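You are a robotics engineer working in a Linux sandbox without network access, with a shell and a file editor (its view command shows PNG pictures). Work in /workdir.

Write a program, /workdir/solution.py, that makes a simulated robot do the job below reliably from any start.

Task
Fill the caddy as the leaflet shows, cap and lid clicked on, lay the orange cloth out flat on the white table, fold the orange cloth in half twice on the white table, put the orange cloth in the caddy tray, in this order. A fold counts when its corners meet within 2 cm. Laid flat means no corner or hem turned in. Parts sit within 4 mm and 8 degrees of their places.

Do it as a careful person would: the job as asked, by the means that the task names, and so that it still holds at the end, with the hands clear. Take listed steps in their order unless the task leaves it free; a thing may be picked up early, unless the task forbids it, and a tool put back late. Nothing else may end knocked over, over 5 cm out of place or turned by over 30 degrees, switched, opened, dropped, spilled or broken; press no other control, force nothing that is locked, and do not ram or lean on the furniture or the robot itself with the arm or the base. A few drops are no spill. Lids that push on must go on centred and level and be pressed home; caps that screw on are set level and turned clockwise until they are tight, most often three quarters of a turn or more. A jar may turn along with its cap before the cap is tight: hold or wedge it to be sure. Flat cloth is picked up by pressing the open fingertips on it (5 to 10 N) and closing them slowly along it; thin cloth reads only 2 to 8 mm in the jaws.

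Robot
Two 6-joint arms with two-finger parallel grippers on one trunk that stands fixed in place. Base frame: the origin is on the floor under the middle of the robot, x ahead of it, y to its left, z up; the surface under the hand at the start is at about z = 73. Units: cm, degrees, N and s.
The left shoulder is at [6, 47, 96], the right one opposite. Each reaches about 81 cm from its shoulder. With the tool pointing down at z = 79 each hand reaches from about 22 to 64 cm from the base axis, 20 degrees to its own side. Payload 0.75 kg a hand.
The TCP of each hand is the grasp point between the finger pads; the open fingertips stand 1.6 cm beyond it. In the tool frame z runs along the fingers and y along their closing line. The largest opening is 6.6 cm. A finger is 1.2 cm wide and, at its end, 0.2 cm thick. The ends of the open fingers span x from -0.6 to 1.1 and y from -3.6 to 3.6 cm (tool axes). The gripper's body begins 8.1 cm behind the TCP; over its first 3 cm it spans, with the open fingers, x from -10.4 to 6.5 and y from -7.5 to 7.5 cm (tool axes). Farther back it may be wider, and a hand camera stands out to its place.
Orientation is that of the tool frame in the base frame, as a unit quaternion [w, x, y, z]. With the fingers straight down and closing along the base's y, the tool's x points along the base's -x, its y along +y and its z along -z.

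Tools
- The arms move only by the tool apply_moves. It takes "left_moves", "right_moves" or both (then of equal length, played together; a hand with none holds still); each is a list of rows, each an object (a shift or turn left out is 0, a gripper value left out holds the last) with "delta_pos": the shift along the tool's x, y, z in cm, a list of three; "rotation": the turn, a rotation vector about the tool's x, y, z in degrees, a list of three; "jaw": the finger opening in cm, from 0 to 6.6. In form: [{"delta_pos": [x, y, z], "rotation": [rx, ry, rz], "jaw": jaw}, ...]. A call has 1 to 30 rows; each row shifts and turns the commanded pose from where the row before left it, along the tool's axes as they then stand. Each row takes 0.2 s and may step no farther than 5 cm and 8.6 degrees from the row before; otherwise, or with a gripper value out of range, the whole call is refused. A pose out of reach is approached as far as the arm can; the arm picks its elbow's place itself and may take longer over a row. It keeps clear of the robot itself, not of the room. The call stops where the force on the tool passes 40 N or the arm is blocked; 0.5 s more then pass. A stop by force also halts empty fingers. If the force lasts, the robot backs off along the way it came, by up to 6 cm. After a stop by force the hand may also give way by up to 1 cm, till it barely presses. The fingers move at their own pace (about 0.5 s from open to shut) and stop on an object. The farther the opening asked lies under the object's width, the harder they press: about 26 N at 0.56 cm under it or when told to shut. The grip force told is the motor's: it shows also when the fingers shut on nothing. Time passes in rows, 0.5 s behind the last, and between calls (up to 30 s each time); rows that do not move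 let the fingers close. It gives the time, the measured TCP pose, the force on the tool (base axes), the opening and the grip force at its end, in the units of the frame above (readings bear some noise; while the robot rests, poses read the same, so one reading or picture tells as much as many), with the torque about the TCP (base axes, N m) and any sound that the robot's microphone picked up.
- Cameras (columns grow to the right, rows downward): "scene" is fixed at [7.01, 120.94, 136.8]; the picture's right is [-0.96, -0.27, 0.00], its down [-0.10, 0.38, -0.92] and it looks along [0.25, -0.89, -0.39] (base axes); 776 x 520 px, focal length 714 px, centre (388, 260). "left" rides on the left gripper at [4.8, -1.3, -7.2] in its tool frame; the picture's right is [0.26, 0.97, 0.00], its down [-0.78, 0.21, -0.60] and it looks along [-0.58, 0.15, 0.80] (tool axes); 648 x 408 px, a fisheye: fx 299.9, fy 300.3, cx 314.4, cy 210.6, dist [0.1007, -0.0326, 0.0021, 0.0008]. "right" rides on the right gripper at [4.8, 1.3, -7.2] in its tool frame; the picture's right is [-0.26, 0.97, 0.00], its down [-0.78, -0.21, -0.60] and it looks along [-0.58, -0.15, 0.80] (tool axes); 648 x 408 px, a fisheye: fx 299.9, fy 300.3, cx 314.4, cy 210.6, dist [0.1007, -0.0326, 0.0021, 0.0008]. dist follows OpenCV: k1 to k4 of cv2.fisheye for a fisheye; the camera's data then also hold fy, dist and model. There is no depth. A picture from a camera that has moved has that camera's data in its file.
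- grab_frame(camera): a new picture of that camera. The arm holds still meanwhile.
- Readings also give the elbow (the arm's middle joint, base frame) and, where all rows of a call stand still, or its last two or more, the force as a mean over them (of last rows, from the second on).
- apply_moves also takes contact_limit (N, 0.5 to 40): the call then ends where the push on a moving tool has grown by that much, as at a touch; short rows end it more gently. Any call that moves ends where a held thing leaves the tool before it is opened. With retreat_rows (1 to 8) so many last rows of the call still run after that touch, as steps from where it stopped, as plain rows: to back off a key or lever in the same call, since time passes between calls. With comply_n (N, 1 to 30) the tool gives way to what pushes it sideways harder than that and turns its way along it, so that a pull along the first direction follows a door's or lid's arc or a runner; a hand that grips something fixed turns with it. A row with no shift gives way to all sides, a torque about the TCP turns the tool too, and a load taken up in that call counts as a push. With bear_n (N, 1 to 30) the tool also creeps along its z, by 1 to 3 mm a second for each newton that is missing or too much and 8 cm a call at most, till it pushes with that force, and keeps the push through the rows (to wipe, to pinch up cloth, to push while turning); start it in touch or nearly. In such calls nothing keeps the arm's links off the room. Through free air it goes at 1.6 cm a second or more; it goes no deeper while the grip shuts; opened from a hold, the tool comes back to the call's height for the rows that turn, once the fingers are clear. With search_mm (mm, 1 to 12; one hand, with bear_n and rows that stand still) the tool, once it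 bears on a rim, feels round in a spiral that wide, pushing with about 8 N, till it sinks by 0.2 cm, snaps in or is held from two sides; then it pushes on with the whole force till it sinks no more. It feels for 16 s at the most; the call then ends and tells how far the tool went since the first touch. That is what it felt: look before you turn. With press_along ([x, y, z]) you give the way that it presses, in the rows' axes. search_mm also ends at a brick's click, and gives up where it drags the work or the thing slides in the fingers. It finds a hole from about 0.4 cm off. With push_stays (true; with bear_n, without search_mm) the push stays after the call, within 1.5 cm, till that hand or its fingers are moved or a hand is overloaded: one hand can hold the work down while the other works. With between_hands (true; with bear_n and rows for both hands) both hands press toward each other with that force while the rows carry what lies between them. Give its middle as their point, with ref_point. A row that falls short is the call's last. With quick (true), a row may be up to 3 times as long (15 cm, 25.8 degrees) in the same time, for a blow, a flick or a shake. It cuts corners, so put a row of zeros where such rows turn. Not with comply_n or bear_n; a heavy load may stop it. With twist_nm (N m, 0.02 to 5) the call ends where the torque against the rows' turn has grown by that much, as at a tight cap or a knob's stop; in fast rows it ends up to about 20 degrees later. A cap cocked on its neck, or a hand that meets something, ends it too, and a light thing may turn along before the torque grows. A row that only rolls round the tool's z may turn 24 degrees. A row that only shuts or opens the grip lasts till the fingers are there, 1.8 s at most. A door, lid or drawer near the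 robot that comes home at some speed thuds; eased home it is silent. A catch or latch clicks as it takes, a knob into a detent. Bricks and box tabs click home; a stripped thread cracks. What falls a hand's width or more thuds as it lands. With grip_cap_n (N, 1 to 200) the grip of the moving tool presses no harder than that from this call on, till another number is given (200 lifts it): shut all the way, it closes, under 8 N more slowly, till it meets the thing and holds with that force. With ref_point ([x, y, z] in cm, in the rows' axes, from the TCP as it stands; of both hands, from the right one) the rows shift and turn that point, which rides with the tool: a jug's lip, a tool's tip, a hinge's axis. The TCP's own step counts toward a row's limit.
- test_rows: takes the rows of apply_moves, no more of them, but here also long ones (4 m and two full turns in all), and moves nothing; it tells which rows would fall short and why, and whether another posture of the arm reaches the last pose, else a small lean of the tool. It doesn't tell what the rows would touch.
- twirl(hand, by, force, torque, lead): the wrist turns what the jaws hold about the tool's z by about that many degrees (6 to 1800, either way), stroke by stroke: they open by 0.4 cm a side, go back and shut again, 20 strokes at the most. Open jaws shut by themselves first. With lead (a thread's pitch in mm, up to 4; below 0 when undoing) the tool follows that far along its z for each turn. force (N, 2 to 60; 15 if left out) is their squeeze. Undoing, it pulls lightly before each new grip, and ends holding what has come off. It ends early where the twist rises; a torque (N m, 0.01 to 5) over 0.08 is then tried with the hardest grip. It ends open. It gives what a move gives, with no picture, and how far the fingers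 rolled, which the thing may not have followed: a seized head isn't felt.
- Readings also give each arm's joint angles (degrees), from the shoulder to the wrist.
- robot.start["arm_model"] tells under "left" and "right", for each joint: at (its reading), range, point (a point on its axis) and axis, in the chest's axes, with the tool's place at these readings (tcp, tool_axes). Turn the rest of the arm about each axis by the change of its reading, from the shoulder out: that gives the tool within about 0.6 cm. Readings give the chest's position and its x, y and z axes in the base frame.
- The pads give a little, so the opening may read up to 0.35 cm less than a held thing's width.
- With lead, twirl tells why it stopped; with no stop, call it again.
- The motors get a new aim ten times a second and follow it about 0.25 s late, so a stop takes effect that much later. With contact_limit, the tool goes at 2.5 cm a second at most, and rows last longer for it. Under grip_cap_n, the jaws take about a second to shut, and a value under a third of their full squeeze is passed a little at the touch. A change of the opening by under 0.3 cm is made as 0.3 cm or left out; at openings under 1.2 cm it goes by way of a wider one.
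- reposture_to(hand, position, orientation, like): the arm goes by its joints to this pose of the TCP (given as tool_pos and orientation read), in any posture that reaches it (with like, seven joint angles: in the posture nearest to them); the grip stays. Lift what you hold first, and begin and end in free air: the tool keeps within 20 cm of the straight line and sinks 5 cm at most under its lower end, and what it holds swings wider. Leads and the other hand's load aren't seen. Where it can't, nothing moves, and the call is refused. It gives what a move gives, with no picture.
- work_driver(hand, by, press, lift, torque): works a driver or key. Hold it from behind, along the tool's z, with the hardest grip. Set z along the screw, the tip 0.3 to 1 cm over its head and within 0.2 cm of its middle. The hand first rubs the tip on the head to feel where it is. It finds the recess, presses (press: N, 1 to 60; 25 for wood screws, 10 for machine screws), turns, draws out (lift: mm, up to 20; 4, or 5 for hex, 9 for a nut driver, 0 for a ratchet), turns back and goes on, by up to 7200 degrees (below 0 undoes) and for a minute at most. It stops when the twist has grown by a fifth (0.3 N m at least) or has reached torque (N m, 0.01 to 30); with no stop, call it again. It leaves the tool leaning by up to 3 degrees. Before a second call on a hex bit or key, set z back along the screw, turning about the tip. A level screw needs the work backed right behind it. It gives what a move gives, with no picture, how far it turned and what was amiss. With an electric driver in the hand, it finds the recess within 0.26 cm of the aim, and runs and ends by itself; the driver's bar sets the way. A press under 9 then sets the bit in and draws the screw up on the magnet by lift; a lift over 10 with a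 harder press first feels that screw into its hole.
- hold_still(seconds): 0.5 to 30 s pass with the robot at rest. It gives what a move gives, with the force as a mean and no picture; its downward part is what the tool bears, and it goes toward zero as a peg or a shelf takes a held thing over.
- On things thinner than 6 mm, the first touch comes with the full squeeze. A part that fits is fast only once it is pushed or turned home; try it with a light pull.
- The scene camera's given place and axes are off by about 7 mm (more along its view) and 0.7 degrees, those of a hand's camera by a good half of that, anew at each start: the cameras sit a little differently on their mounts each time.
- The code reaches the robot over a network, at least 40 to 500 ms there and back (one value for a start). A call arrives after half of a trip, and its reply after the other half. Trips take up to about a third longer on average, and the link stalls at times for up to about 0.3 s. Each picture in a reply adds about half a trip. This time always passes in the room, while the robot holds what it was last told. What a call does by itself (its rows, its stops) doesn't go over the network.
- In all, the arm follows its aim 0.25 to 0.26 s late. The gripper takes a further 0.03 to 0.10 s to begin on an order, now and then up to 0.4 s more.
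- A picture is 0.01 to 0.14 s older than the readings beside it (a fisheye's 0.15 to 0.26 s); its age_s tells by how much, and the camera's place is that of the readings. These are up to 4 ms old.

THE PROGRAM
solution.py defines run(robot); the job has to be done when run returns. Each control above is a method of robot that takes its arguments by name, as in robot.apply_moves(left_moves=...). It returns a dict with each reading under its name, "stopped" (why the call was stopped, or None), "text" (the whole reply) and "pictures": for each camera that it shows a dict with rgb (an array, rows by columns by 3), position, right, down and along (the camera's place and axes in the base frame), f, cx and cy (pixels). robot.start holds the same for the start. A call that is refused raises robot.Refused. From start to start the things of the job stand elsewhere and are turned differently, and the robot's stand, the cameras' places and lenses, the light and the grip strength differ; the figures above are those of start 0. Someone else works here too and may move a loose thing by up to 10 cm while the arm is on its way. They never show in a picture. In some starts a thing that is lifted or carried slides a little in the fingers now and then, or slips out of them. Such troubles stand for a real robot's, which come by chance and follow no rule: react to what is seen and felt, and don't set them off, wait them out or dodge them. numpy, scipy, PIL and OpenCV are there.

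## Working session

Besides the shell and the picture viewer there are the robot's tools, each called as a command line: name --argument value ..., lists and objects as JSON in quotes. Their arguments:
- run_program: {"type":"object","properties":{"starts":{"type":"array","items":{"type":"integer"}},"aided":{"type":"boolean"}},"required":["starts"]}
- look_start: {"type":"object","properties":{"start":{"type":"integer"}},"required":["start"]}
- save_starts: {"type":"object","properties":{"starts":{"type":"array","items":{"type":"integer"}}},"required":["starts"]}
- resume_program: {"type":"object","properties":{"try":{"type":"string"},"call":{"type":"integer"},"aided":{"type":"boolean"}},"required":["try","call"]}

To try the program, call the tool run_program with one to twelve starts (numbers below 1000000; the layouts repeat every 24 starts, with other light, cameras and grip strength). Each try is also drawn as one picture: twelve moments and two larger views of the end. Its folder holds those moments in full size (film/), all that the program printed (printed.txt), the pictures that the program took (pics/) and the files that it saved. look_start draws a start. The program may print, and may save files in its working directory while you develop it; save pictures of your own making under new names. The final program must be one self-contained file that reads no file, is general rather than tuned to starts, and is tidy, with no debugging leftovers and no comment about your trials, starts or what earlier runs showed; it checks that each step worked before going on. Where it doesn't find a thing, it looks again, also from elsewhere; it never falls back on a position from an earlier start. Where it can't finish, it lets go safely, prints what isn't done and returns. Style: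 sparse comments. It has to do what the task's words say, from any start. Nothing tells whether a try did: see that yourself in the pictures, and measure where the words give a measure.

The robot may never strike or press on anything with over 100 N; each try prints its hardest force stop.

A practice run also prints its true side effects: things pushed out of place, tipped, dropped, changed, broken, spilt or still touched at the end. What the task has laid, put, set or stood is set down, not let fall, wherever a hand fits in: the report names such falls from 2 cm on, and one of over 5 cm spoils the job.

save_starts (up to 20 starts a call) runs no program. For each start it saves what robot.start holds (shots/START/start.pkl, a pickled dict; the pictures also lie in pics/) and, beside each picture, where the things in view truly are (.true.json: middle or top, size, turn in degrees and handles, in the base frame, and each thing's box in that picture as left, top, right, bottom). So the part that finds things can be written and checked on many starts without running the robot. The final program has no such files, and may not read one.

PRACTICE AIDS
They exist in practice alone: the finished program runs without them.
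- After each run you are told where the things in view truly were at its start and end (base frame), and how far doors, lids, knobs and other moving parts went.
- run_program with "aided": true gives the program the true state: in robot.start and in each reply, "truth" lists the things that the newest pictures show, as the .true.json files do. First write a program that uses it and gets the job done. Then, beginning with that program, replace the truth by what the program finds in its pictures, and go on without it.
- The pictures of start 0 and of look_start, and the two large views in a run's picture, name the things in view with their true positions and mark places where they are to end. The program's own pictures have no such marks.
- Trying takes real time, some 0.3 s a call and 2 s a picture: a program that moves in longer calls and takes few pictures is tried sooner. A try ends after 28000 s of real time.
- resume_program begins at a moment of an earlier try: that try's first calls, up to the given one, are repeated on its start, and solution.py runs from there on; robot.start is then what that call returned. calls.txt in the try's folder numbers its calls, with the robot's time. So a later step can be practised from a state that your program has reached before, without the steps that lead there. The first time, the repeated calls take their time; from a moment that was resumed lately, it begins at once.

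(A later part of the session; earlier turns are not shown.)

```bash
cd /workdir; cat src/f_sheet.py src/g_cloth.py
```

```text
# ---------------------------------------------------------------- the cloth as seen from above

SIDE = 27.0


def across(v):
    return vec(-v[1], v[0])


def angle_between(a, b):
    return abs(wrap(heading(a) - heading(b)))


def line_through(points):
    middle = points.mean(0)
    along = np.linalg.svd(points - middle, full_matrices=False)[2][0]
    return middle, along * np.sign(along @ (points[-1] - points[0]))


def in_order(corners):
    """Near right, near left, far right and far left corner."""
    corners = corners[np.argsort(corners[:, 0])]
    return [p for pair in (corners[:2], corners[2:]) for p in pair[np.argsort(pair[:, 1])]]


def box_of(sheet):
    return in_order(cv2.boxPoints(cv2.minAreaRect(np.float32(sheet.outline))).astype(float))


class Corner:
    """A convex corner of an outline. Its sides lead ahead and back along the outline and stay straight for runs."""

    def __init__(self, outline, index):
        self.index, self.sides, self.runs, middles = index, [], [], []
        for way in (1, -1):
            points = outline[(index + way * np.arange(len(outline) // 2)) % len(outline)]
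            end = 14
            for _ in range(4):
                middle, along = line_through(points[3:min(max(end - 3, 14), 40)])
                end = 3 + int(np.argmax(np.r_[np.abs((points[3:] - middle) @ across(along)) > 0.7, True]))
            middles.append(middle)
            self.sides.append(along)
            self.runs.append(norm(points[end - 1] - points[0]))
        self.angle = angle_between(*self.sides)
        self.p = outline[index]
        meet = middles[0] + self.sides[0] * np.linalg.lstsq(np.column_stack(self.sides), middles[1] - middles[0], None)[0][0]
        self.blunt = norm(meet - self.p)
        if self.blunt < 1.2:
            self.p = meet
        self.trueness = math.exp(-((self.angle - 88) / 18) ** 2 - (self.blunt / 1.2) ** 2) * min(1, min(self.runs) / 6)


class Sheet:
    """The cloth's outline. Each later group of views overrides the earlier ones where it sees."""
    CELL, STEP, LOW = 0.2, 0.25, vec(18, -62)

    def __init__(self, *groups, level=TABLE + 0.15):
        grid = self.LOW + self.CELL * np.moveaxis(np.indices((290, 580)), 0, -1)
        points = np.dstack([grid, np.full(grid.shape[:2], level)])
        shown = np.full(grid.shape[:2], np.nan, np.float32)
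        for views in groups:
            least = np.fmin.reduce([self.cloth_in(view, points) for view in views])
            shown = np.where(np.isnan(least), shown, least)
        self.groups, self.level, self.unseen = groups, level, np.isnan(shown)
        labels, n = ndimage.label(cv2.morphologyEx((shown > 0.42).view(np.uint8), cv2.MORPH_OPEN, np.ones((3, 3), np.uint8)))
        sizes = np.bincount(labels.ravel(), minlength=2)[1:]
        self.found = sizes.max() * self.CELL ** 2 > 12
        self.corners, self.whole = [], False
        if not self.found:
            return
        self.mask = ndimage.binary_fill_holes(labels == 1 + sizes.argmax())
        self.mask |= (shown > 0.42) & ndimage.binary_dilation(self.mask, iterations=3)
        self.whole = not (ndimage.binary_dilation(self.mask, iterations=2) & ~self.mask & self.unseen).any()
        self.area = self.mask.sum() * self.CELL ** 2
        self.middle = grid[self.mask].mean(0)
        self.inside = np.float32(self.CELL * np.where(self.mask, ndimage.distance_transform_edt(self.mask) - 0.5,
                                                      0.5 - ndimage.distance_transform_edt(~self.mask)))
        contours = cv2.findContours(self.mask.view(np.uint8), cv2.RETR_EXTERNAL, cv2.CHAIN_APPROX_NONE)[0]
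        ring = self.LOW + self.CELL * ndimage.gaussian_filter1d(max(contours, key=len)[:, 0, ::-1] * 1.0, 1, 0, mode='wrap')
        if cv2.contourArea(np.float32(ring), True) < 0:
            ring = ring[::-1]
        ring = np.vstack([ring, ring[:1]])
        along = np.r_[0, np.cumsum(np.linalg.norm(np.diff(ring, axis=0), axis=1))]
        self.outline = np.column_stack([np.interp(np.arange(0, along[-1], self.STEP), along, c) for c in ring.T])
        ahead, back = np.roll(self.outline, -9, 0) - self.outline, self.outline - np.roll(self.outline, 9, 0)
        bend = wrap(np.degrees(np.arctan2(ahead[:, 1], ahead[:, 0]) - np.arctan2(back[:, 1], back[:, 0])))
        peaks = (bend > 28) & (bend == ndimage.maximum_filter1d(bend, 15, mode='wrap'))
        self.corners = [Corner(self.outline, k) for k in np.flatnonzero(peaks)]

    @staticmethod
    def cloth_in(view, points):
        """How orange each point looks; not a number where something dark or the picture's edge hides it."""
        hue, saturation, value = np.moveaxis(view.hsv, -1, 0)
        orange = saturation * np.clip(2 - np.abs(wrap(hue - COLOURS['orange'][0])) / 9, 0, 1)
        dark = cv2.dilate(((value < 0.42) & (saturation < 0.3)).view(np.uint8), np.ones((5, 5), np.uint8)) > 0
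        px = view.pixels(points)
        hidden = (sample(dark.view(np.uint8), px, cv2.INTER_NEAREST) > 0) | ~view.sees(px)
        return np.where(hidden, np.nan, sample(np.float32(orange), px))

    def value_at(self, image, points):
        return sample(image, ((np.asarray(points) - self.LOW) / self.CELL)[..., ::-1])

    def depth(self, points):
        """How far points lie inside the outline."""
        return self.value_at(self.inside, points)

    def creased(self, corner, inward):
        """How far inside the outline the last view still shows an edge or a roll, on the way in from a corner."""
        view = self.groups[-1][-1]
        ahead, aside = np.mgrid[-1:10.5:0.1, -2:2:0.1]
        points = corner + ahead[..., None] * inward + aside[..., None] * across(inward)
        px = view.pixels(np.dstack([points, np.full(ahead.shape, self.level)]))
        slope = 10 * ndimage.gaussian_gradient_magnitude(np.log(sample(view.rgb[..., 0], px) + 5), 1.5)
        depth = np.minimum(self.depth(points), (ahead - np.abs(aside)) / 1.414 + 0.5)
        inside = (depth > 0.4) & ndimage.binary_erosion(view.sees(px), iterations=5)
        depths = np.sort(depth[inside & (slope > max(0.3, 4 * np.median(slope[inside]) if inside.any() else 0))])
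        return depths[-15] if len(depths) > 25 else 0.0

    def between(self, a, b):
        """The outline from one corner ahead to another."""
        return np.roll(self.outline, -a.index, 0)[:(b.index - a.index) % len(self.outline) + 1]

    def corner_near(self, p, within):
        edge = ndimage.binary_dilation(self.unseen, iterations=3).view(np.uint8)
        near = [c for c in self.corners if norm(c.p - p) < within and not self.value_at(edge, self.outline[c.index])]
        return min(near, key=lambda c: norm(c.p - p) + abs(c.angle - 88) / 30, default=None)

    def quad(self):
        """The four corners that span most of the cloth, anticlockwise, and how far the outline strays from them."""
        if len(self.corners) < 4:
            return None, 99.0
        best = max(itertools.combinations(self.corners, 4), key=lambda cs: cv2.contourArea(np.float32([c.p for c in cs])))
        stray = max(np.abs((self.between(a, b) - a.p) @ across(unit(b.p - a.p))).max()
                    for a, b in zip(best, best[1:] + best[:1]))
        return np.array([c.p for c in best]), stray


# ---------------------------------------------------------------- taking hold of the cloth

Stance = collections.namedtuple('Stance', 'cost q shut skew pitch opening')


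class Grip:
    """A hand's hold near a corner of the cloth. along leads from the corner along an edge, inward away from that edge.

    skew is how far the fingers' closing line is turned for the sake of reach, spin how far the cloth is turned once lifted.
    """

    def __init__(self, arm, sheet, corner, along, inward, spin=0.0, layers=1):
        self.arm, self.sheet, self.corner, self.along, self.inward = arm, sheet, corner, along, inward
        self.spin, self.layers, self.stance, self.facing = spin, layers, None, -45 * arm.sign

    def follow(self, sheet, within):
        seen = sheet.corner_near(self.corner, within)
        self.sheet, self.corner = sheet, seen.p if seen else self.corner

    def stances(self, balls, front, attempt):
        """Poses on the table that are within reach and clear of the balls, near the one chosen before if there is one."""
        arm, stances = self.arm, []
        balls = sunk(balls[np.linalg.norm(balls[:, :2] - self.corner, axis=1) < 28], 0, 4)
        spare, room = (0.4, 0.5) if self.stance else (1.0, 0.9)
        for skew in self.SKEWS:
            closing = self.closing() + skew
            middle, opening, misfit = self.place(toward(closing), attempt)
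            if misfit > 7 or middle[0] - opening / 2 * abs(toward(closing)[0]) < front + 0.3:
                continue
            for yaw in (arm.yaw_at(middle, closing + s) for s in (-90, 90)):
                twist = abs(self.hanging_yaw(yaw, skew) - self.facing)
                if twist > 150 or self.stance and abs(yaw - self.stance.q[3]) > 35:
                    continue
                for pitch in range(-36, 37, 4):
                    q, shut = (tip_pose(at(middle + shift * toward(closing), TABLE), yaw, pitch * toward(yaw) + roll * toward(closing))
                               for shift, roll in ((0, self.roll(opening, attempt)),
                                                   (self.pull(opening), self.roll(0, attempt) + self.DEFLECTION)))
                    if (all(arm.spare(raised(p, -1)) > spare for p in (q, shut))
                            and min(clearance(q, opening, balls), clearance(shut, 0, balls)) > room):
                        stances.append(Stance(misfit + 0.025 * abs(pitch) + 0.02 * abs(skew) + 0.006 * twist,
                                              q, shut, skew, pitch, opening))
        return stances

    def hanging_yaw(self, yaw, skew):
        return yaw + self.spin

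    def line(self):
        return toward(self.closing() + self.stance.skew)

    def rolled(self, q, by, shift=0.0):
        return tip_pose(tip_of(q) + at(shift * self.line(), 0), q[3], q[4:] + by * self.line())

    def roll(self, gap, attempt):
        return 0.0

    def pull(self, opening):
        return 0.0

    def pinned(self):
        return None

    def shutting(self, shares, attempt):
        """Rows that narrow the opening to shares of what it is."""
        arm, q = self.arm, self.arm.aim
        actual = (arm.now[4:] - self.stance.pitch * toward(self.stance.q[3])) @ self.line()
        poses = [self.rolled(q, self.roll(arm.gap * s, attempt) + self.DEFLECTION * (1 - s) - actual, self.pull(arm.gap) * (1 - s))
                 for s in shares]
        return [dict(row, jaw=float(arm.gap * s)) for row, s in zip(arm.rows(poses), shares)]


class Pinch(Grip):
    """Both fingertips stand on the cloth, at least a margin inside its outline, and gather its top layer."""
    SKEWS, FORCE, PARTING, DEFLECTION = range(-90, 90, 15), 8, 4.5, 0

    def __init__(self, *args, margin=0.7, **more):
        super().__init__(*args, **more)
        self.margin = margin

    def closing(self):
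        return heading(self.along)

    def place(self, line, attempt):
        opening = 4.0 + 0.5 * attempt
        middles = self.corner + np.moveaxis(np.mgrid[-9:9.1:0.25, -9:9.1:0.25], 0, -1).reshape(-1, 2)
        inside = np.min([self.sheet.depth(middles + s * (opening / 2 + 0.1) * line + t * across(line))
                         for s in (-1, 1) for t in (-0.5, 0.5)], axis=0)
        costs = np.linalg.norm(middles - self.corner - self.along, axis=1) + 5 * np.maximum(self.margin + 0.2 * attempt - inside, 0)
        return middles[costs.argmin()], opening, costs.min() - 1.5 * (self.margin - 0.7)


class Hem(Grip):
    """One finger pins the cloth while the other, on the table, pushes its edge up between them."""
    SKEWS, FORCE, PARTING, DEFLECTION, THICK, MARGIN = range(-40, 41, 10), 14, 1.7, 2, 0.11, 1.0

    def __init__(self, *args, inset=1.7, depth=2.3, **more):
        super().__init__(*args, **more)
        self.wanted, self.inset, self.depth, self.level, self.pin = (inset, depth), inset, depth, 0.0, None

    def closing(self):
        return heading(self.inward)

    def hanging_yaw(self, yaw, skew):
        return yaw - skew + self.spin

    def roll(self, gap, attempt):
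        """The lean that keeps the outer finger on the table while the inner one stands on the cloth."""
        return min(7.0, math.degrees(self.THICK * self.layers / max(gap, 1.6))) + (0, -1.5, 2)[attempt]

    def pull(self, opening):
        """How far the hand moves inward as it shuts. More than keeps the inner finger still takes the lower layers too."""
        return opening * (0.72 if self.layers > 1 else 0.5)

    def to_edge(self, pin, line):
        steps = np.arange(0, 6, 0.05)
        inside = np.max([self.sheet.depth(pin - steps[:, None] * line + t * across(line)) for t in (-0.6, 0, 0.6)], 0)
        return steps[np.argmax(np.r_[inside[:-1] < 0, True])]

    def place(self, line, attempt):
        inset, depth = self.wanted
        pins = self.corner + depth * self.inward + np.arange(inset, inset + 5, 0.2)[:, None] * self.along
        k = int(np.argmax(self.sheet.depth(pins) > 1.0))
        opening = self.to_edge(pins[k], line) + self.MARGIN
        return pins[k] - opening / 2 * line, opening, 2 + 0.2 * k if 2.4 < opening < 6.3 else math.inf

    def pinned(self):
        """Notes which point of the cloth the inner finger stands on. Gives the shift that the hand needs, if any."""
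        arm, line, opening = self.arm, self.line(), self.stance.opening
        self.level = 0.6 * (arm.tip[2] - TABLE - 0.1 * self.layers)
        self.follow(Sheet(*self.sheet.groups, [arm.look()], level=arm.tip[2]), 1.5)
        self.pin = arm.tip[:2] + opening / 2 * line
        self.depth, self.inset = (self.pin - self.corner) @ self.inward, (self.pin - self.corner) @ self.along
        margin, aside = opening - self.to_edge(self.pin, line), max(self.wanted[0] - self.inset, 0)
        self.margin_note = margin
        if abs(margin - self.MARGIN) > 0.75 or aside > 0.7:
            return capped((margin - self.MARGIN) * line + aside * self.along, 1.5)

    def bearing(self, over):
        """The turn and the pitch on the way over. They keep the wrist in range and the target in view."""
        outward, share = self.arm.sign * self.stance.q[3] > 0, min(1, 1.5 * over)
        turned = -18 if outward else np.interp(over, (0.85, 0.98), (-18, 0))
        pitch = self.stance.pitch + share * ((-15 if outward else 6) - self.stance.pitch)
        return share * (turned * self.arm.sign - self.stance.skew), pitch

    def combing(self):
        """Rows that let a hem go after it was turned over, and comb it down with the finger behind it."""
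        q = self.arm.aim
        upright = (q[4:] @ toward(q[3])) * toward(q[3])
        way = (0, 0, 1), (0.2, 0, 1.8), (0.7, 0, 3), (1.3, 0, 4.2), (2, 0, 4.2), (2.7, 0, 4.2), (3.4, 0, 4.2), (3.8, 1, 4.2), (3.8, 4, 4.2)
        poses = [tip_pose(tip_of(q) + at(ahead * (self.inward - 0.2 * self.along), up), q[3], q[4:] + min(1, k / 4) * (upright - q[4:]))
< truncated lines 289-355 >
...an(self, grips, held=(), attempt=0):
        """Chooses the grips' stances so that the hands also keep clear of each other. Tells whether there are any."""
        balls, options = np.vstack([self.cell.obstacles()] + [hand_balls(grip.arm.now) for grip in held]), []
        for grip in grips:
            options.append(grip.stances(balls, self.front, attempt))
            if not options[-1]:
                return False
        costs = sum(np.ix_(*[[stance.cost for stance in stances] for stances in options]))
        if len(grips) > 1:
            opened = np.array([sunk(hand_balls(stance.q), -3, 0, 3) for stance in options[1]])
            shut = np.array([hand_balls(stance.shut) for stance in options[1]])
            room = np.array([np.minimum(clearance(stance.q, stance.opening, opened), clearance(stance.shut, 0, shut))
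                             for stance in options[0]])
            costs = costs + np.where(room > 0.5, 0.5 * np.maximum(2 - room, 0), math.inf)
        if costs.min() == math.inf:
            return False
        for grip, stances, k in zip(grips, options, np.unravel_index(costs.argmin(), costs.shape)):
            grip.stance = stances[k]
        return True

    def hover(self, grips):
        ways = {}
        for grip in grips:
            over = grip.arm.eased(raised(grip.stance.q, 7))
            ways[grip.arm] = [grip.arm.eased(raised(over, np.clip(grip.arm.aim[2] - over[2], 0, 9))), over]
        self.cell.go(ways, step=4.8, jaw=4.5, rest=1)

    def close(self, grips, attempt):
        """Stands the open fingertips down, presses and shuts them slowly, with all hands at once."""
        cell = self.cell
        poses = {grip.arm: grip.stance.q for grip in grips}
        cell.go({arm: [raised(q, 3.2)] for arm, q in poses.items()}, jaw={grip.arm: grip.stance.opening for grip in grips})
        cell.creep({arm: raised(q, 0.9) for arm, q in poses.items()}, 0.7, False)
        for grip in grips:
            for tries_left in (2, 1, 0):
                grip.arm.press(grip.FORCE + attempt, rest=4)
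                shift = grip.pinned()
                if shift is None or not tries_left:
                    break
                self.note_step('repin', shift, grip.margin_note)
                q = tip_pose(grip.arm.tip + at(shift, 0), grip.stance.q[3], grip.stance.q[4:])
                grip.arm.creep(raised(grip.arm.now, 1.2), 0.7, False)
                grip.arm.creep(raised(q, 1.2), 0.7, False)
                grip.arm.creep(raised(q, 0.2), 0.5, False)
        for _ in range(3):
            shares = np.r_[np.linspace(1, 0, int(max(arm.gap for arm in poses) / 0.45) + 2)[1:], 0, 0]
            stopped = cell.press({grip.arm: grip.shutting(shares, attempt) for grip in grips},
                                 float(np.mean([grip.FORCE for grip in grips])) + attempt)
            if stopped in (None, 'out of reach'):
                break
        if stopped:
            cell.play({arm: [{'jaw': 0.0}] * 3 for arm in poses})

    def wipe(self, arm, point, inward):
        grip = Wipe(arm, point, inward)
        if self.plan([grip]):
            start = grip.stance.shut
            arm.go(arm.eased(raised(start, np.clip(arm.aim[2] - start[2], 4, 16))), raised(start, 3.5), step=4.8, jaw=0.6)
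            arm.creep(raised(start, 1), 0.7, False)
            arm.press(grip.FORCE, rest=5)
            self.note_step('wipe0', point.round(1), grip.stance.skew, grip.stance.pitch)
            self.cell.press({arm: grip.opening()}, grip.FORCE)
            arm.go(raised(arm.aim, 2), raised(arm.aim, 5), step=2)
        else:
            self.note_step('no wipe')

    def groom(self, arm, corner, inward, layers, rounds):
        """Strokes the top layer out toward a corner till it lies smooth. Gives how far in it is still creased."""
        self.cell.park(*[other for other in self.cell.arms if other is not arm])
        for k in range(rounds + 1):
            arm.go(raised(arm.aim, max(0, TABLE + 6 - arm.tip[2])),
                   arm.eased(arm.viewing(at(corner + 3 * inward, TABLE), 21, -45 * arm.sign)), step=4.8, jaw=6.6, rest=1)
            sheet = Sheet([arm.look()], level=TABLE + 0.1 + 0.12 * layers)
            if not sheet.found:
                return SIDE
            seen = sheet.corner_near(corner, 2.5)
            corner = seen.p if seen and abs(seen.angle - 90) < 20 else corner
            creased = sheet.creased(corner, inward)
            self.note_step('landed %s %d' % (arm.side[0], k), corner.round(1), bool(seen), 'creased', creased)
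            if k == rounds or creased < (1.4 if k else 0.6):
                return creased
            way = toward(heading(inward) + (0, 20, -20)[k])
            for back in np.arange(math.ceil(max(0, 1.414 * creased - 3.3) / 3.3), -1, -1) * 3.3:
                self.wipe(arm, corner + back * way, way)

    def take(self, grips):
        """Looks closely and takes hold; a hand that misses tries again. Tells whether all hands hold the cloth."""
        held, empty = [], grips
        for attempt in range(3):
            self.hover(empty)
            for grip in empty:
                grip.follow(Sheet(*self.views, [grip.arm.look()], level=TABLE + 0.15 * grip.layers), 3.0)
            if not all(grip.sheet.found for grip in empty) or not self.plan(empty, held, attempt):
                self.note_step('no plan')
                break
            self.close(empty, attempt)
            for grip in empty:
                self.note_grasp(grip, attempt)
            held = [grip for grip in grips if 0.07 < grip.arm.gap < 1.6]
            empty = [grip for grip in grips if grip not in held]
            if not empty:
                return True
            self.cell.go({grip.arm: [raised(grip.arm.aim, 2)] for grip in empty}, jaw=2.0)
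        self.let_go(held, vec(0, 0))
        return False

    def holding(self, grips):
        return all(grip.arm.gap > 0.07 for grip in grips)

    def let_go(self, grips, away):
        """Opens a little and draws the fingers back along themselves, then up."""
        if grips:
            self.cell.play({grip.arm: [{'jaw': float(j), 'delta_pos': [0, 0, -0.002]} for j in np.linspace(1, grip.PARTING, 3)]
                            for grip in grips})
            self.cell.go({grip.arm: [raised(grip.arm.aim + np.r_[at(out * away, 0) - back * axes(grip.arm.aim)[:, 2], 0, 0, 0], up)
                                     for back, out, up in ((1, 0.9, 0), (2.5, 1.5, 0.5), (2.5, 1.5, 4.5))] for grip in grips}, step=1.5)

    def note_grasp(self, *a):
        pass

    def note_step(self, *a):
        pass


# ---------------------------------------------------------------- laying it out

class Spreading(Handling):
    def __init__(self, cell):
        super().__init__(cell)
        self.doubtful, self.hems_only, self.chance = None, False, np.random.default_rng(1)

    def centre_for(self, width):
        """Where along the table a cloth of some width is within both hands' reach and clear of other things."""
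        low, high = self.right_end + width / 2 + (6.5 if width < 31 else 9), self.left_end - width / 2 - 4
        return float(np.clip(1, low, high)) if low < high else (low + high) / 2

    def pairs(self, sheet, daring, stuck=False):
        """Grips for both hands to lift the cloth by, the likeliest first."""
        options, share = [], sheet.area / SIDE ** 2
        for a, b in itertools.permutations(sheet.corners, 2):
            length, line, edge = norm(b.p - a.p), unit(b.p - a.p), sheet.between(a, b)
            stray = np.abs((edge - a.p) @ across(line)).max()
            if share > 0.4 and 16 < length < SIDE + 2.5 and stray < 2.5 and len(edge) * sheet.STEP < 1.3 * length:
                doubtful = self.doubtful is not None and max(abs(c.p[0] - self.doubtful) for c in (a, b)) < 6
                score = (2 + (0.15 if share > 0.62 else 0.04) * min(length - 26, 0) + 0.4 * (a.trueness + b.trueness)
                         - 0.1 * stray - (0.35 if share > 0.62 else 1) * doubtful)
                ends = [(a, line, across(line)), (b, -line, across(line))]
            elif length > 11 and a.index < b.index:
                score = length / 40 + sum(0.2 * np.clip((130 - c.angle) / 40, 0, 1) - 0.06 * min(c.blunt, 2) for c in (a, b))
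                ends = [(c, c.sides[0], across(c.sides[0])) if c.runs[0] > c.runs[1] else (c, c.sides[1], -across(c.sides[1]))
                        for c in (a, b)]
            else:
                continue
            options.append((score + 0.15 * abs(line[1]) + daring * self.chance.normal(), ends))

        def grip(arm, hems, spin, corner, *ways):
            if hems and (self.hems_only or share > 0.62 and corner.trueness > 0.3):
                return Hem(arm, sheet, corner.p, *ways, spin)
            return Pinch(arm, sheet, corner.p, *ways, spin, margin=3.0 if stuck and corner.angle > 70 else 0.7)

        for _, ends in sorted(options, key=lambda option: -option[0])[:8]:
            ends.sort(key=lambda end: -end[0].p[1])
            for (a, b), hems in itertools.product((ends, ends[::-1]), (True, False) if self.hems_only or share > 0.62 else [False]):
                spin = wrap(90 - heading(a[0].p - b[0].p))
                if abs(spin) < 105:
                    yield [grip(arm, hems, spin, *end) for arm, end in zip(self.cell.arms, (a, b))]

    def abreast(self, grips, span, x, z):
        """Poses of both hands that hold the cloth across the table, leaned apart as far as they need to be."""
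        y = self.centre_for(span + 3.5)
        return parted({g.arm: g.arm.tip_at(vec(x, y + g.arm.sign * span / 2, TABLE + z), g.hanging_yaw(g.stance.q[3], g.stance.skew))
                       for g in grips}, 2)

    def carry(self, grips, span, way, step=3.0):
        poses = [self.abreast(grips, span, self.front + x, z) for x, z in way]
        return self.cell.go({grip.arm: [p[grip.arm] for p in poses] for grip in grips}, step) is None and self.holding(grips)

    def lift(self, grips, span):
        """Raises both hands and turns them about their middle till they are abreast."""
        goals, start = self.abreast(grips, span, self.front + 7, 30), (self.left.tip + self.right.tip) / 2
        shift, ways = sum(map(tip_of, goals.values())) / 2 - start, {}
        for grip in grips:
            q, ways[grip.arm] = grip.arm.aim, []
            for share, z in ((0, 8), (0.25, 18), (0.5, 24), (0.75, 28)):
                R = turn([0, 0, share * grip.spin])
                tip = at(start + share * shift + R @ (grip.arm.tip - start), grip.arm.tip[2] + z)
                ways[grip.arm].append(tip_pose(tip, q[3] + share * grip.spin, R[:2, :2] @ q[4:]))
            ways[grip.arm].append(goals[grip.arm])
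        self.cell.go(ways)

    def spread(self, grips):
        """Lifts the cloth, draws it taut, and trails it over the table's edge, which wipes it smooth."""
        span = norm((self.left.tip - self.right.tip)[:2]) - 0.5
        self.lift(grips, span)
        while span < 35 and self.holding(grips):
            wanted = span + 2.2
            self.carry(grips, wanted, [(7, 30)])
            span = min(wanted, norm(self.left.tip - self.right.tip) + 0.5)
            if wanted - span > 0.7:
                span -= 1.1
                break
        self.note_step('taut', span)
        end = np.interp(span, (28, 32), (SIDE - 0.6, 22))
        if self.holding(grips) and self.carry(grips, span, [(-4, 30), (-4, 30), (-4, 30), (-4, 13)], 2.5):
            self.note_step('hang')
            self.carry(grips, span, [(8, 10), (end - 8, 5.5), (end - 2.5, 2), (end, 0.8)])
            self.note_step('laid')
        else:
            self.carry(grips, span, [(4, 28), (end - 4, 1)])
        self.doubtful, self.middle = self.front + end, vec(self.front + 16, self.centre_for(span + 3.5))
        self.let_go(grips, vec(1, 0))

    def shake_out(self, sheet):
        """Lifts the cloth by one corner and trails it across the middle of the table."""
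        corners = sorted(sheet.corners, key=lambda c: c.angle + 15 * self.chance.normal())
        grips = [(Hem if self.hems_only else Pinch)(arm, sheet, c.p, c.sides[0], across(c.sides[0]))
                 for c in corners for arm in sorted(self.cell.arms, key=lambda arm: -arm.sign * c.p[1])]
        grip = next((grip for grip in grips if self.plan([grip])), None)
        if grip is None:
            return False
        arm, y = grip.arm, self.centre_for(36)
        self.cell.park(*[other for other in self.cell.arms if other is not arm])
        if not self.take([grip]):
            return False
        way = [arm.tip_at(vec(self.front + x, y + arm.sign * side, TABLE + z))
               for x, side, z in ((17, -8, 38), (17, -6, 31), (15, 7, 17), (14, 14, 4), (14, 15, 0.6))]
        arm.go(raised(arm.aim, 8), raised(arm.aim, 22), *way)
        self.let_go([grip], vec(0, arm.sign))
        self.doubtful, self.middle = None, vec(self.front + 15, y)
        return True

    def is_flat(self, sheet, slack=0.0):
        corners, stray = sheet.quad()
        if stray > 1.1 + slack or sheet.area < (0.94 - 0.04 * slack) * SIDE ** 2:
            return False
        sides, diagonals = (np.linalg.norm(corners - np.roll(corners, k, 0), axis=1) for k in (1, 2))
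        return sides.min() > SIDE - 1.1 - slack and diagonals.min() > 1.414 * SIDE - 1.5 - slack and corners[:, 0].min() > self.front

    def tidied(self, sheet):
        """A cloth that lies nearly flat, with its corners stroked out."""
        if sheet.quad()[1] > 3 or sheet.area < 0.88 * SIDE ** 2:
            return sheet
        near_right, near_left, far_right, far_left = box_of(sheet)
        for arm, corner in ((self.left, far_left), (self.left, near_left), (self.right, near_right), (self.right, far_right)):
            self.groom(arm, corner, unit(sheet.middle - corner), 1, 2)
        return self.survey()

    def lay_flat(self, ready):
        """Lifts and lays the cloth till it lies flat and ready(sheet) gives something, which is returned."""
        areas = []
        for lift in range(16):
            sheet = self.tidied(self.survey())
            areas.append(sheet.area / SIDE ** 2)
            result = self.is_flat(sheet, min(0.7, 0.2 * sum(area > 0.9 for area in areas[:-1]))) and ready(sheet)
            if result:
                return result
            stuck = len(areas) > 2 and 0.42 < min(areas[-3:]) and max(areas[-3:]) < 0.56
            grips = next((pair for pair in self.pairs(sheet, 0.03 * lift, stuck) if self.plan(pair)), None)
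            if grips and self.take(grips):
                self.spread(grips)
                areas, self.hems_only = [] if stuck else areas, False
            elif not grips and self.shake_out(sheet):
                self.hems_only = False
            else:
                self.hems_only = not self.hems_only
        raise Trouble('the cloth would not lie flat')
```

```bash
cd /workdir; sed -n 145,225p src/g_cloth.py; cat src/h_fold.py
```

```text
    def combing(self):
        """Rows that let a hem go after it was turned over, and comb it down with the finger behind it."""
        q = self.arm.aim
        upright = (q[4:] @ toward(q[3])) * toward(q[3])
        way = (0, 0, 1), (0.2, 0, 1.8), (0.7, 0, 3), (1.3, 0, 4.2), (2, 0, 4.2), (2.7, 0, 4.2), (3.4, 0, 4.2), (3.8, 1, 4.2), (3.8, 4, 4.2)
        poses = [tip_pose(tip_of(q) + at(ahead * (self.inward - 0.2 * self.along), up), q[3], q[4:] + min(1, k / 4) * (upright - q[4:]))
                 for k, (ahead, up, _) in enumerate(way)]
        return [dict(row, jaw=float(gap)) for row, (_, _, gap) in zip(self.arm.rows(poses), way)]

    def pose(self, p, z, lean, turned=0.0, pitch=None):
        """The hand over a point, leaned inward and turned from the way it took hold, and pitched as the reach asks."""
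        yaw, line = self.stance.q[3] + turned, toward(self.closing() + self.stance.skew + turned)
        wanted = self.stance.pitch if pitch is None else pitch
        poses = [tip_pose(at(p, TABLE + self.level + z), yaw, lean * line + pitch * toward(yaw))
                 for pitch in sorted(range(-40, 41, 2), key=lambda pitch: abs(pitch - wanted))]
        return next((q for q in poses if self.arm.spare(q) > 0.7), max(poses, key=self.arm.spare))


class Wipe(Grip):
    """One finger pins the cloth some way inward of a point while the other, opening just above it, strokes over that point."""
    SKEWS, FORCE, DEFLECTION = range(-30, 31, 15), 8, 0

    def __init__(self, arm, point, inward):
        super().__init__(arm, None, point, None, inward)

    def closing(self):
        return heading(self.inward)

    def place(self, line, attempt):
        return self.corner + 1.2 * line, 6.2, 0

    def stances(self, balls, front, attempt):
        self.facing = self.arm.aim[3]
        return super().stances(balls, front - 4, attempt)

    def roll(self, gap, attempt):
        return -4.0

    def pull(self, opening):
        return opening / 2 - 0.3

    def opening(self):
        actual = (self.arm.now[4:] - self.stance.pitch * toward(self.stance.q[3])) @ self.line()
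        gaps = np.r_[np.linspace(0.6, self.stance.opening, 9), self.stance.opening]
        poses = [self.rolled(self.arm.aim, self.roll(gap, 0) - actual, -self.pull(gap)) for gap in gaps]
        return [dict(row, jaw=float(gap)) for row, gap in zip(self.arm.rows(poses), gaps)]


class Handling:
    def __init__(self, cell):
        self.cell, self.left, self.right = cell, cell.left, cell.right
        self.middle, self.front = vec(46, cell.caddy.origin[1] + 26), None

    def survey(self):
        """The cloth's outline from high up, with both hands clear of it."""
        for attempt in range(4):
            target = at(np.clip(self.middle, (36, -14), (50, 14)), TABLE)
            self.cell.go({arm: [raised(arm.aim, max(0, 82 - arm.aim[2])), arm.viewing(target, 48, -85 * arm.sign, (0, -7 * arm.sign))]
                          for arm in self.cell.arms}, step=4.8, jaw=6.6, rest=1)
            self.views = [[self.right.look()]]
            sheet = Sheet(*self.views)
            if not sheet.whole or self.front is None:
                self.views.insert(0, [self.left.look()])
                sheet = Sheet(*self.views)
            if self.front is None:
                self.front, _, self.right_end, self.left_end = self.cell.free_table(sum(self.views, self.cell.views))
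            if sheet.found and (sheet.whole or attempt):
                self.middle = sheet.middle
                return sheet
            self.middle = sheet.middle if sheet.found else vec(40, (-14, 14, 0, 0)[attempt])
        raise Trouble('the cloth was not found')

    def plan(self, grips, held=(), attempt=0):
        """Chooses the grips' stances so that the hands also keep clear of each other. Tells whether there are any."""
        balls, options = np.vstack([self.cell.obstacles()] + [hand_balls(grip.arm.now) for grip in held]), []
        for grip in grips:
            options.append(grip.stances(balls, self.front, attempt))
            if not options[-1]:
                return False
        costs = sum(np.ix_(*[[stance.cost for stance in stances] for stances in options]))


# ---------------------------------------------------------------- folding it and putting it away

class Folding(Spreading):
    LEAN, PEEL, BEYOND, INSET = 25, 1.1, 0.2, 2.8

    def far_hems(self, sheet, corners, layers):
        """The far hems and the near corners, if both hands can take hold. Close together, they stand back to back."""
        near_right, near_left, far_right, far_left = corners
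        inward = unit(near_left + near_right - far_left - far_right)
        hems = [Hem(arm, sheet, corner, arm.sign * across(inward), inward, layers=layers, inset=self.INSET)
                for arm, corner in zip(self.cell.arms, (far_left, far_right))]
        for hem in hems if layers > 1 else ():
            hem.facing = 90 * hem.arm.sign
        return inward[0] < -0.97 and self.plan(hems) and (hems, [near_left, near_right])

    def turn_over(self, hems, targets):
        """Takes hems and carries them over, till their corners lie on the targets."""
        if not self.take(hems):
            return False
        out = -hems[0].inward * max(0.5, max(self.front + 1.8, 28) - min(target[0] for target in targets))
        starts, targets = [hem.pin + out for hem in hems], [target + out for target in targets]

        def poses(over, height, droop=0.0):
            goals = {}
            for hem, start, target in zip(hems, starts, targets):
                p = start + over * (target + hem.inset * hem.along + (self.BEYOND - hem.depth) * hem.inward - start)
                z = max(height * (SIDE / 2 - hem.depth), 1.0 + 0.2 * hem.layers) + droop
                goals[hem.arm] = hem.pose(p, z, -min(8 + 7 * over, 5 * (p[0] - 27)), *hem.bearing(over))
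            return parted(goals, 0.7)

        def through(*way):
            way = [poses(*point, 0.8) for point in way]
            self.cell.go({hem.arm: [goals[hem.arm] for goals in way] for hem in hems}, step=2.2, rest=1)

        rise = (0, 0.16), (0.1, 0.42), (0.27, 0.75), (0.5, self.PEEL), (0.68, 0.98)
        for way in (rise, [(0.85, 0.64)]):
            through(*way)
            sheets = [Sheet([hem.arm.look()], level=TABLE + hem.level + 0.15 * hem.layers) for hem in hems]
            if not self.holding(hems) or any(sheet.found and sheet.depth(start) > 0 for sheet, start in zip(sheets, starts)):
                self.note_step('LEFT BEHIND')
                through(*rise[::-1], (-0.03, 0))
                self.let_go(hems, -hems[0].inward)
                return False
            for k, sheet in enumerate(sheets):
                seen = sheet.corner_near(targets[k], 4)
                self.note_step('land %s target %s seen %s' % (hems[k].arm.side[0], targets[k].round(1), seen and (seen.p.round(1), round(seen.angle))))
                targets[k] = seen.p if seen and abs(seen.angle - 90) < 20 else targets[k]
        self.cell.creep(poses(0.98, 0.36), 1.2)
        self.cell.creep(poses(1, 0.27), 0.6)
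        self.note_step('over', [tip_of(q).round(1) for q in poses(1, 0.27).values()])
        for share in (0.8, 1):
            self.cell.go({arm: [raised(arm.aim, share * min(0, tip_of(q)[2] - arm.tip[2]))] for arm, q in poses(1, 0).items()}, step=0.6)
        self.note_step('down', [tip_of(q).round(1) for q in poses(1, 0).values()])
        self.cell.play({hem.arm: hem.combing() for hem in hems})
        self.note_step('released')
        self.middle = np.mean(targets, 0) - SIDE / 4 * hems[0].inward
        creased = [self.groom(hem.arm, target, unit(hem.along - hem.inward), 2 * hem.layers, 3 if hem.layers == 1 or hem.arm is self.left else 1)
                   for hem, target in zip(hems, targets)]
        return max(creased[:3 - hems[0].layers]) < 1.6

    def slide(self, start, yaw, goal, by):
        """Stands the open fingertips on the folded cloth and slides it to a point, turning it by an angle."""
        arm = self.left

        def on_way(share, z):
            turned = yaw + share * (by / 0.8 + np.clip(by, -7, 7))  # the cloth gives and slips a little as it turns
            return tip_pose(at(start + min(1, 1.6 * share) * (goal - start), z), turned, 12 * toward(turned))

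        self.cell.park(self.right)
        arm.go(on_way(0, 90), on_way(0, TABLE + 4), step=4.8, jaw=6.6)
        arm.creep(on_way(0, TABLE + 1.3), 0.9)
        arm.press(12, rest=4)
        self.note_step('slide0', arm.tip.round(1), arm.now[3:].round(1))
        z, steps = tip_of(arm.aim)[2], int(max(norm(goal - start) / 0.7, abs(by) / 5)) + 2
        self.cell.press({arm: arm.rows([on_way(min(1, k / steps), z) for k in range(1, steps + 2)])}, 12)
        self.cell.press({arm: arm.rows([arm.aim + np.r_[s * (goal - arm.tip[:2]), 0, 0, 0, 0] for s in (0.4, 0.8, 1.1, 1.1)])}, 12)
        self.note_step('slide1', arm.tip.round(1), arm.now[3:].round(1))
        arm.go(raised(arm.aim, 2), raised(arm.aim, 7), step=1.5)
        self.middle = goal

    def first_fold(self, sheet):
        placed = abs(sheet.middle[1] - self.centre_for(SIDE)) < 4 and sheet.middle[0] < self.front + 20
        return placed and self.far_hems(sheet, in_order(sheet.quad()[0]), 1)

    def second_fold(self, sheet):
        """Slides the folded cloth round till it points away from the robot, and folds it again. Gives its outline."""
        goal = vec(min(self.front + 0.5, 27.5) + SIDE / 2, max(0, self.right_end + 13))
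        for _ in range(7):
            if not self.folded(sheet, SIDE):
                break
            near_right, near_left, far_right, _ = corners = box_of(sheet)
            length = max(near_left - near_right, far_right - near_right, key=norm)
            by = -((heading(length) + 45) % 180 - 45)
            fold = abs(by) < 10 and norm(sheet.middle - goal) < 2.5 and self.far_hems(sheet, corners, 2)
            if fold:
                self.turn_over(*fold)
            else:
                self.slide(sheet.middle, -80 - by, goal, by)
            sheet = self.survey()
        return sheet

    def folded(self, sheet, length):
        """Whether the outline is that of an evenly folded cloth."""
        a, b, c, _ = box_of(sheet)
        short, long = sorted((norm(b - a), norm(c - a)))
        self.note_step('box %.2f x %.2f fill %.3f' % (long, short, sheet.area / short / long))
        return -2.2 < long - length < 1.8 and -2 < short - SIDE / 2 < 1.5 and sheet.area > 0.82 * short * long

    def stow(self, sheet):
        """Takes the cloth by its last fold and trails it over the tray's wall."""
        loose, _, corner, other = box_of(sheet)
        inward, arm = unit(loose - corner), self.right
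        self.cell.park(self.left)
        self.cell.find_caddy(arm)
        caddy = self.cell.caddy
        turned = wrap(caddy.yaw + 90 - heading(inward))
        hem = Hem(arm, sheet, corner, unit(other - corner), inward, turned, 4, inset=norm(other - corner) / 2, depth=3.0)
        if not self.plan([hem]) or not self.take([hem]):
            return False
        x, start = hem.inset - norm(other - corner) / 2, arm.tip[:2]
        arm.go(*[hem.pose(start - out * inward + side * across(inward), z, 8, share * turned)
                 for out, side, z, share in ((1, 0, 3, 0), (2, 0, 8, 0), (1, 1, 12, 0.5), (1, 5, 10, 1))], step=2)
        self.note_step('stow up')
        end = max(-7, 7 - norm(loose - corner) + hem.depth)
        for ahead, z in ((min(20, caddy.local(arm.tip)[1] - 4), 7), (9, 6.5), (1, 5.5), (end + 1.5, 3.5)):
            if not self.holding([hem]):
                self.middle = arm.tip[:2] + (0, 5)
                return False
            arm.go(hem.pose(caddy.world([x, ahead, 0]), z, self.LEAN, turned, 14), step=2.2)
            self.note_step('trail')
        arm.creep(hem.pose(caddy.world([x, end, 0]), 2.4, self.LEAN, turned, 14), 0.8)
        self.note_step('stow down', caddy.local(arm.tip))
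        self.let_go([hem], -toward(caddy.yaw + 90) / 2)
        self.middle = caddy.origin[:2]
        return True

    def finish(self):
        for _ in range(4):
            hems, targets = self.lay_flat(self.first_fold)
            self.note_step('FLAT')
            neat = self.turn_over(hems, targets)
            self.doubtful = self.middle[0] - SIDE / 4
            sheet = self.survey()
            self.note_step('FOLD1', neat)
            if not self.folded(sheet, SIDE):
                continue
            sheet, self.doubtful = self.second_fold(sheet), None
            self.note_step('FOLD2')
            for _ in range(3):
                if not self.folded(sheet, SIDE / 2):
                    break
                if self.stow(sheet):
                    return
                sheet = self.survey()
        raise Trouble('the cloth would not fold evenly')
```

```bash
cd /workdir; cat exp/clothlog.py exp/g1.py exp/common.py; cat tmp/sm.py
```

```text
def plan_pic(v, x=(20, 66), y=(-32, 36), cell=0.16):
    g = np.stack(np.meshgrid(np.arange(x[1], x[0], -cell), np.arange(y[1], y[0], -cell), indexing='ij'), -1)
    px = v.pixels(np.dstack([g, np.full(g.shape[:2], 73.2)]))
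    im = sample(v.rgb / v.white * 215, px); ok = v.sees(px)
    return np.clip(im, 0, 255)[:, :, ::-1], ok, lambda p: tuple(int(round(a)) for a in ((y[1] - p[1]) / cell, (x[1] - p[0]) / cell))


class Enough(Exception): pass


class Watched(Folding):
    k = 0; im = None; LIMIT = 99; CAP = 1e9; PICS = False
    def save(self):
        if self.im is not None: cv2.imwrite('s%02d.png' % self.k, self.im)
    def dump(self):
        dump_state(self.cell, work={k: v for k, v in vars(self).items() if k not in ('cell', 'left', 'right', 'views', 'im', 'f')})
    def survey(self):
        S = super().survey(); robot = self.cell.robot
        y = round(S.middle[1])
        a, oa, f = plan_pic(self.views[-1][0], y=(y - 23, y + 23))
        self.im = np.ascontiguousarray(a.astype(np.uint8)); self.f = f; self.k += 1
        txt = ''; q, stray = S.quad()
        if self.k == 1: note('ROOM', self.front, self.right_end, self.left_end)
        shape = '' if q is None else 'sides %s diag %s stray %.1f' % (np.linalg.norm(q - np.roll(q, 1, 0), axis=1).round(1), np.linalg.norm(q - np.roll(q, 2, 0), axis=1)[:2].round(1), stray)
        if 'orange cloth' in robot.truth:
            C, t = cloth(robot); txt = '%.2f' % t['lies_open']
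            for i, p in enumerate(C): cv2.circle(self.im, f(p), 3, [(255, 0, 0), (255, 255, 0), (255, 0, 255), (255, 255, 255)][i], -1 if p[2] < 73.22 else 1)
            note(robot.n, 'SURVEY', self.k, 'area', S.area / 729, 'open', txt, C.round(1).ravel(), spread_of(robot), shape if S.area > 0.8 * 729 else '', 't', round(time.time() - robot.t0))
        else: note(robot.n, 'SURVEY', self.k, 'area', S.area / 729, shape)
        for c in S.corners: cv2.circle(self.im, f(c.p), 1, (0, 200, 0), -1)
        cv2.putText(self.im, '%d/%d a%.2f %s' % (START, self.k, S.area / 729, txt), (4, 14), 0, .5, (0, 0, 255), 1)
        self.save(); self.dump(); pickle.dump(S, open('sheet%02d.pkl' % self.k, 'wb')) if False else None
        if (self.k > self.LIMIT or time.time() - robot.t0 > self.CAP) and not getattr(self, 'folding', 0) and not self.is_flat(S) or time.time() - robot.t0 > self.CAP + 900: raise Enough()
        return S
    def note_grasp(self, g, attempt):
        arm = g.arm; s = g.stance; line = toward(s.q[3] + 90) * s.opening / 2; t = arm.tip[:2]
        note(self.cell.robot.n, ' ', type(g).__name__, arm.side[0], attempt, 'corner', g.corner.round(1), 'off', (arm.tip - tip_of(s.q)).round(1), 'yaw', round(s.q[3]), 'skew', s.skew, 'pitch', s.pitch,
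             'op', s.opening, *(('depth', g.depth, 'inset', g.inset, 'level', g.level, 'margin', g.margin_note) if isinstance(g, Hem) else ()), 'GAP', arm.gap)
        col = ((0, 0, 0) if isinstance(g, Pinch) else (200, 0, 0)) if arm.gap > 0.07 else (0, 0, 255)
        cv2.line(self.im, self.f(t + line), self.f(t - line), col, 2); cv2.putText(self.im, '%.2f' % arm.gap, self.f(t + (1.5, 2)), 0, .35, col, 1); self.save()
    def note_step(self, label, *a):
        c = self.cell; shown = label.split()[0] in self.PICS if self.PICS else False
        if shown: min(c.arms, key=lambda x: (x.gap > 2, x.sign)).look()
        fresh = (shown or label.startswith('landed') or label.startswith('land ') or label.startswith('trail')) and 'orange cloth' in c.robot.truth
        note(c.robot.n, '  ', label, *a, *['%s %s %.2f' % (x.side[0].upper(), x.tip.round(1), x.gap) for x in c.arms if x.gap < 2], '|', ' '.join(str(p) for p in cloth(c.robot)[0]) if fresh else '')
    def lay_flat(self, ready):
        self.folding = 0; r = super().lay_flat(ready); self.folding = 1
        return r
    def shake_out(self, sheet):
        note('  SHAKE'); return super().shake_out(sheet)


def run(robot):
    robot = Logged(robot)
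    import traceback
    try:
        c = Cell(robot)
        c.calibrate()
        sh, x = c.fit_note
        note('caddy', c.caddy.origin[:2], c.caddy.yaw, sh, x[3:15].round(1), np.abs(x[15:]).max())
        try:
            Filling(c).fill(); note(robot.n, 'FILLED', robot.last['time'], round(time.time() - robot.t0))
        except Exception:
            note(traceback.format_exc()); c.right.jaw(6.6); c.park(*c.arms)
        w = Watched(c); w.CAP = 2600; w.PICS = ('down', 'released')
        w.finish()
        c.right.go(c.right.viewing(c.caddy.origin, 30, 0), jaw=6.6, rest=1); c.right.look()
        note('END', c.caddy.local(cloth(robot)[0]).ravel(), spread_of(robot), round(time.time() - robot.t0))
    except Exception:
        note(traceback.format_exc())

import pickle, time, os


class Logged:
    def __init__(self, robot):
        self._r = robot; self.start = robot.start; self.Refused = robot.Refused
        self._f = open('log.pkl', 'wb'); self.n = 0; self.t0 = time.time(); self.last = robot.start; self.truth = {}
        self._dump('start', {}, robot.start)
    def _dump(self, name, kw, r):
        r = dict(r)
        for t in r.get('truth') or []: self.truth[t['name']] = t
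        if r.get('pictures'):
            r['pictures'] = {c: dict(p, rgb=None) for c, p in r['pictures'].items()}
        pickle.dump((self.n, name, kw, r, time.time() - self.t0), self._f); self._f.flush()
    def __getattr__(self, name):
        fn = getattr(self._r, name)
        def call(**kw):
            r = fn(**kw); self.n += 1; self.last = r
            self._dump(name, kw, r)
            if r.get('stopped') or 'out of reach' in r['text']: note(self.n, 'STOP', (r.get('stopped') or '')[:90] or [l for l in r['text'].split(chr(10)) if 'out of reach' in l][0][:120])
            return r
        return call

np.set_printoptions(precision=2, suppress=True, linewidth=170)
START = int(os.getcwd().split('start')[-1]) if 'start' in os.getcwd() else -1
_notes = open('notes.txt', 'w')
def note(*a):
    print(*[round(float(x), 2) if isinstance(x, (float, np.floating)) else x for x in a], file=_notes, flush=True)


def cloth(robot):
    t = robot.truth['orange cloth']
    return np.array(t['own_corners']), t


def spread_of(robot):
    C = cloth(robot)[0]; return np.array(sorted(norm(C[i] - C[j]) for i in range(4) for j in range(i))).round(1)


def dump_state(c, **more):
    st = dict(arms={a.side: {k: v for k, v in vars(a).items() if k not in ('rig', 'mount')} for a in c.arms},
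              mounts={a.side: vars(a.mount) for a in c.arms}, caddy=vars(c.caddy), truth=c.robot.truth, n=c.robot.n,
              parts=[(p.base, p.placed, p.foot, p.hidden) for p in c.parts],
              cell={k: v for k, v in vars(c).items() if k not in ('robot', 'left', 'right', 'arms', 'caddy', 'parts', 'views')}, **more)
    pickle.dump(st, open('state%03d.pkl' % c.robot.n, 'wb'))


def restore(robot, path):
    st = pickle.load(open(path, 'rb'))
    c = object.__new__(Cell); c.robot = robot; vars(c).update(st['cell']); c.views = []
    for side in ('left', 'right'):
        a = object.__new__(Arm); vars(a).update(st['arms'][side]); a.rig = c
        a.mount = object.__new__(Mount); vars(a.mount).update(st['mounts'][side])
        setattr(c, side, a)
    c.arms = (c.left, c.right); c.caddy = Caddy(); vars(c.caddy).update(st['caddy']); c.parts = make_parts()
    for p, s in zip(c.parts, st['parts']): p.base, p.placed, p.foot, p.hidden = s
    for k, t in st['truth'].items(): robot.truth.setdefault(k, t)
    robot.n = st['n']
    return c, st


def clear_parts(c):
    o = c.caddy.origin; last = None
    for n in ['screen spray', 'putty tin', 'spray cap', 'putty lid']:
        t = c.robot.truth.get(n)
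        if t is None or t['centre'][1] < o[1] + 9.5: continue
        p = vec(*t['centre']); z = 77 if n == 'screen spray' else 73.2
        arm = c.right if p[1] < 0 else c.left
        if last not in (None, arm): c.park(last)
        last = arm
        q = arm.tip_at(at(p, z)); arm.go(raised(q, 14), raised(q, 3), q, jaw=6.6, step=4.8); arm.jaw(0, rest=1)
        g = arm.tip_at(vec(o[0] - 24.5, p[1], z + 14), None)
        arm.go(raised(q, 12), g, step=4.8); arm.jaw(6.6)
import sys,re,glob
run=sys.argv[1]
for d in sorted(glob.glob('runs/%s_start*'%run), key=lambda d:int(d.split('start')[-1])):
    if len(sys.argv)>2 and d.split('start')[-1] not in sys.argv[2:]: continue
    out=[]
    for l in open(d+'/notes.txt'):
        w=l.split()
        if not w: continue
        if w[0]=='VARIANT': out.append(l.strip()[8:])
        elif 'SURVEY' in l:
            m=re.search(r'SURVEY (\d+) area ([\d.]+)( open ([\d.]+))?',l); out.append('\n  #%s[%s] %s'%(m.group(1),w[0],m.group(4) or m.group(2)))
            m=re.search(r'stray ([\d.]+)',l)
            if m: out.append('s'+m.group(1))
        elif len(w)>1 and w[1] in('Hem','Pinch'): out.append('%s%s%s:%s'%(w[1][0],w[2],w[3] if w[3]!='0' else '',w[-1]))
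        elif 'taut' in l: out.append('T%.0f'%float(w[2]))
        elif w[0] in('FLAT','FOLD1','FOLD2','END','SHAKE'): out.append(l.strip())
        elif 'no plan' in l: out.append('NOPLAN')
        elif 'repin' in l: out.append('rp')
        elif 'STOP' in l: out.append('!'+('reach' if 'reach' in l else 'left' if 'left the tool' in l else 'force' if 'force' in l else l[10:40]))
        elif 'Error' in l or 'Trouble' in l: out.append(l.strip())
    print(d.split('/')[1], re.sub(r'\n  #',' |#',' '.join(out)))
```

```bash
cd /workdir; for s in 101 102 104; do echo == $s; grep -v "hang\|laid\|taut" runs/042_start$s/notes.txt | sed -n '/FILLED/,$p;' | cut -c1-230 | awk '/FLAT/{f=1} f' | head -90; done 2>&1 | head -10; grep -n "KeyError" -B8 runs/042_start101/notes.txt | head -30
```

```text
== 101
258    FLAT | 
268 STOP right hand out of reach, approached as far as the arm can: row 5 (row 5: joint 2 at its end (1 is at the shoulder); shor
269   Hem l 0 corner [54.9 23. ] off [ 0.2 -0.1  0.2] yaw -103 skew -10 pitch 0 op 2.6 depth 2.41 inset 4.06 level 0.03 margin 0.95 GAP 0.26
269   Hem r 0 corner [53. -4.] off [0.2 1.  1. ] yaw 87 skew 0 pitch 32 op 3.5 depth 2.31 inset 3.81 level 0.51 margin 1.4 GAP 0.33
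272    land l target [28.8 24.7] seen (array([28. , 23.8]), 87) L [37.4 19.7 83.2] 0.17 R [36.6  0.4 82.4] 0.20 | [28.  23.8 73.1] [40.  22.6 83. ] [36.2 -2.1 83.7] [28.8 -3.4 73.3]
272    land r target [28.  -2.5] seen None L [37.4 19.7 83.2] 0.17 R [36.6  0.4 82.4] 0.20 | [28.  23.8 73.1] [40.  22.6 83. ] [36.2 -2.1 83.7] [28.8 -3.4 73.3]
275    land l target [28.  23.8] seen (array([28.1, 23.8]), 86) L [33.  19.6 79.6] 0.17 R [32.6  0.4 78.8] 0.20 | [28.  23.8 73.1] [35.6 22.5 79.4] [32.1 -2.2 79.9] [28.8 -3.4 73.3]
275    land r target [28.  -2.5] seen None L [33.  19.6 79.6] 0.17 R [32.6  0.4 78.8] 0.20 | [28.  23.8 73.1] [35.6 22.5 79.4] [32.1 -2.2 79.9] [28.8 -3.4 73.3]
277    over [array([30.1, 19.7, 76. ]), array([30.3,  1.2, 76.5])] L [29.6 19.6 75.7] 0.17 R [30.1  0.8 75.7] 0.20 | 
73-129      lowered [0.26 0.11 0.98] [-0.4  0.1] 2.81 [-0.  1.  2.] []
74-130      pushed [0.64 0.41 0.71] [-2. -0.] 2.81 [-5. -2. 14.] []
75-131 STOP stopped in row 2 (right hand): the force on the tool changed by as much as was asked; the 
76-134     SEATED 1.00 [0.11 0.22 0.21] [-1.23  0.32]
77-Traceback (most recent call last):
78-  File "solution.py", line 2261, in run
79-    Filling(c).fill(); note(robot.n, 'FILLED', robot.last['time'], round(time.time() - robot.t0))
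80-                                               ~~~~~~~~~~^^^^^^^^
81:KeyError: 'time'
```

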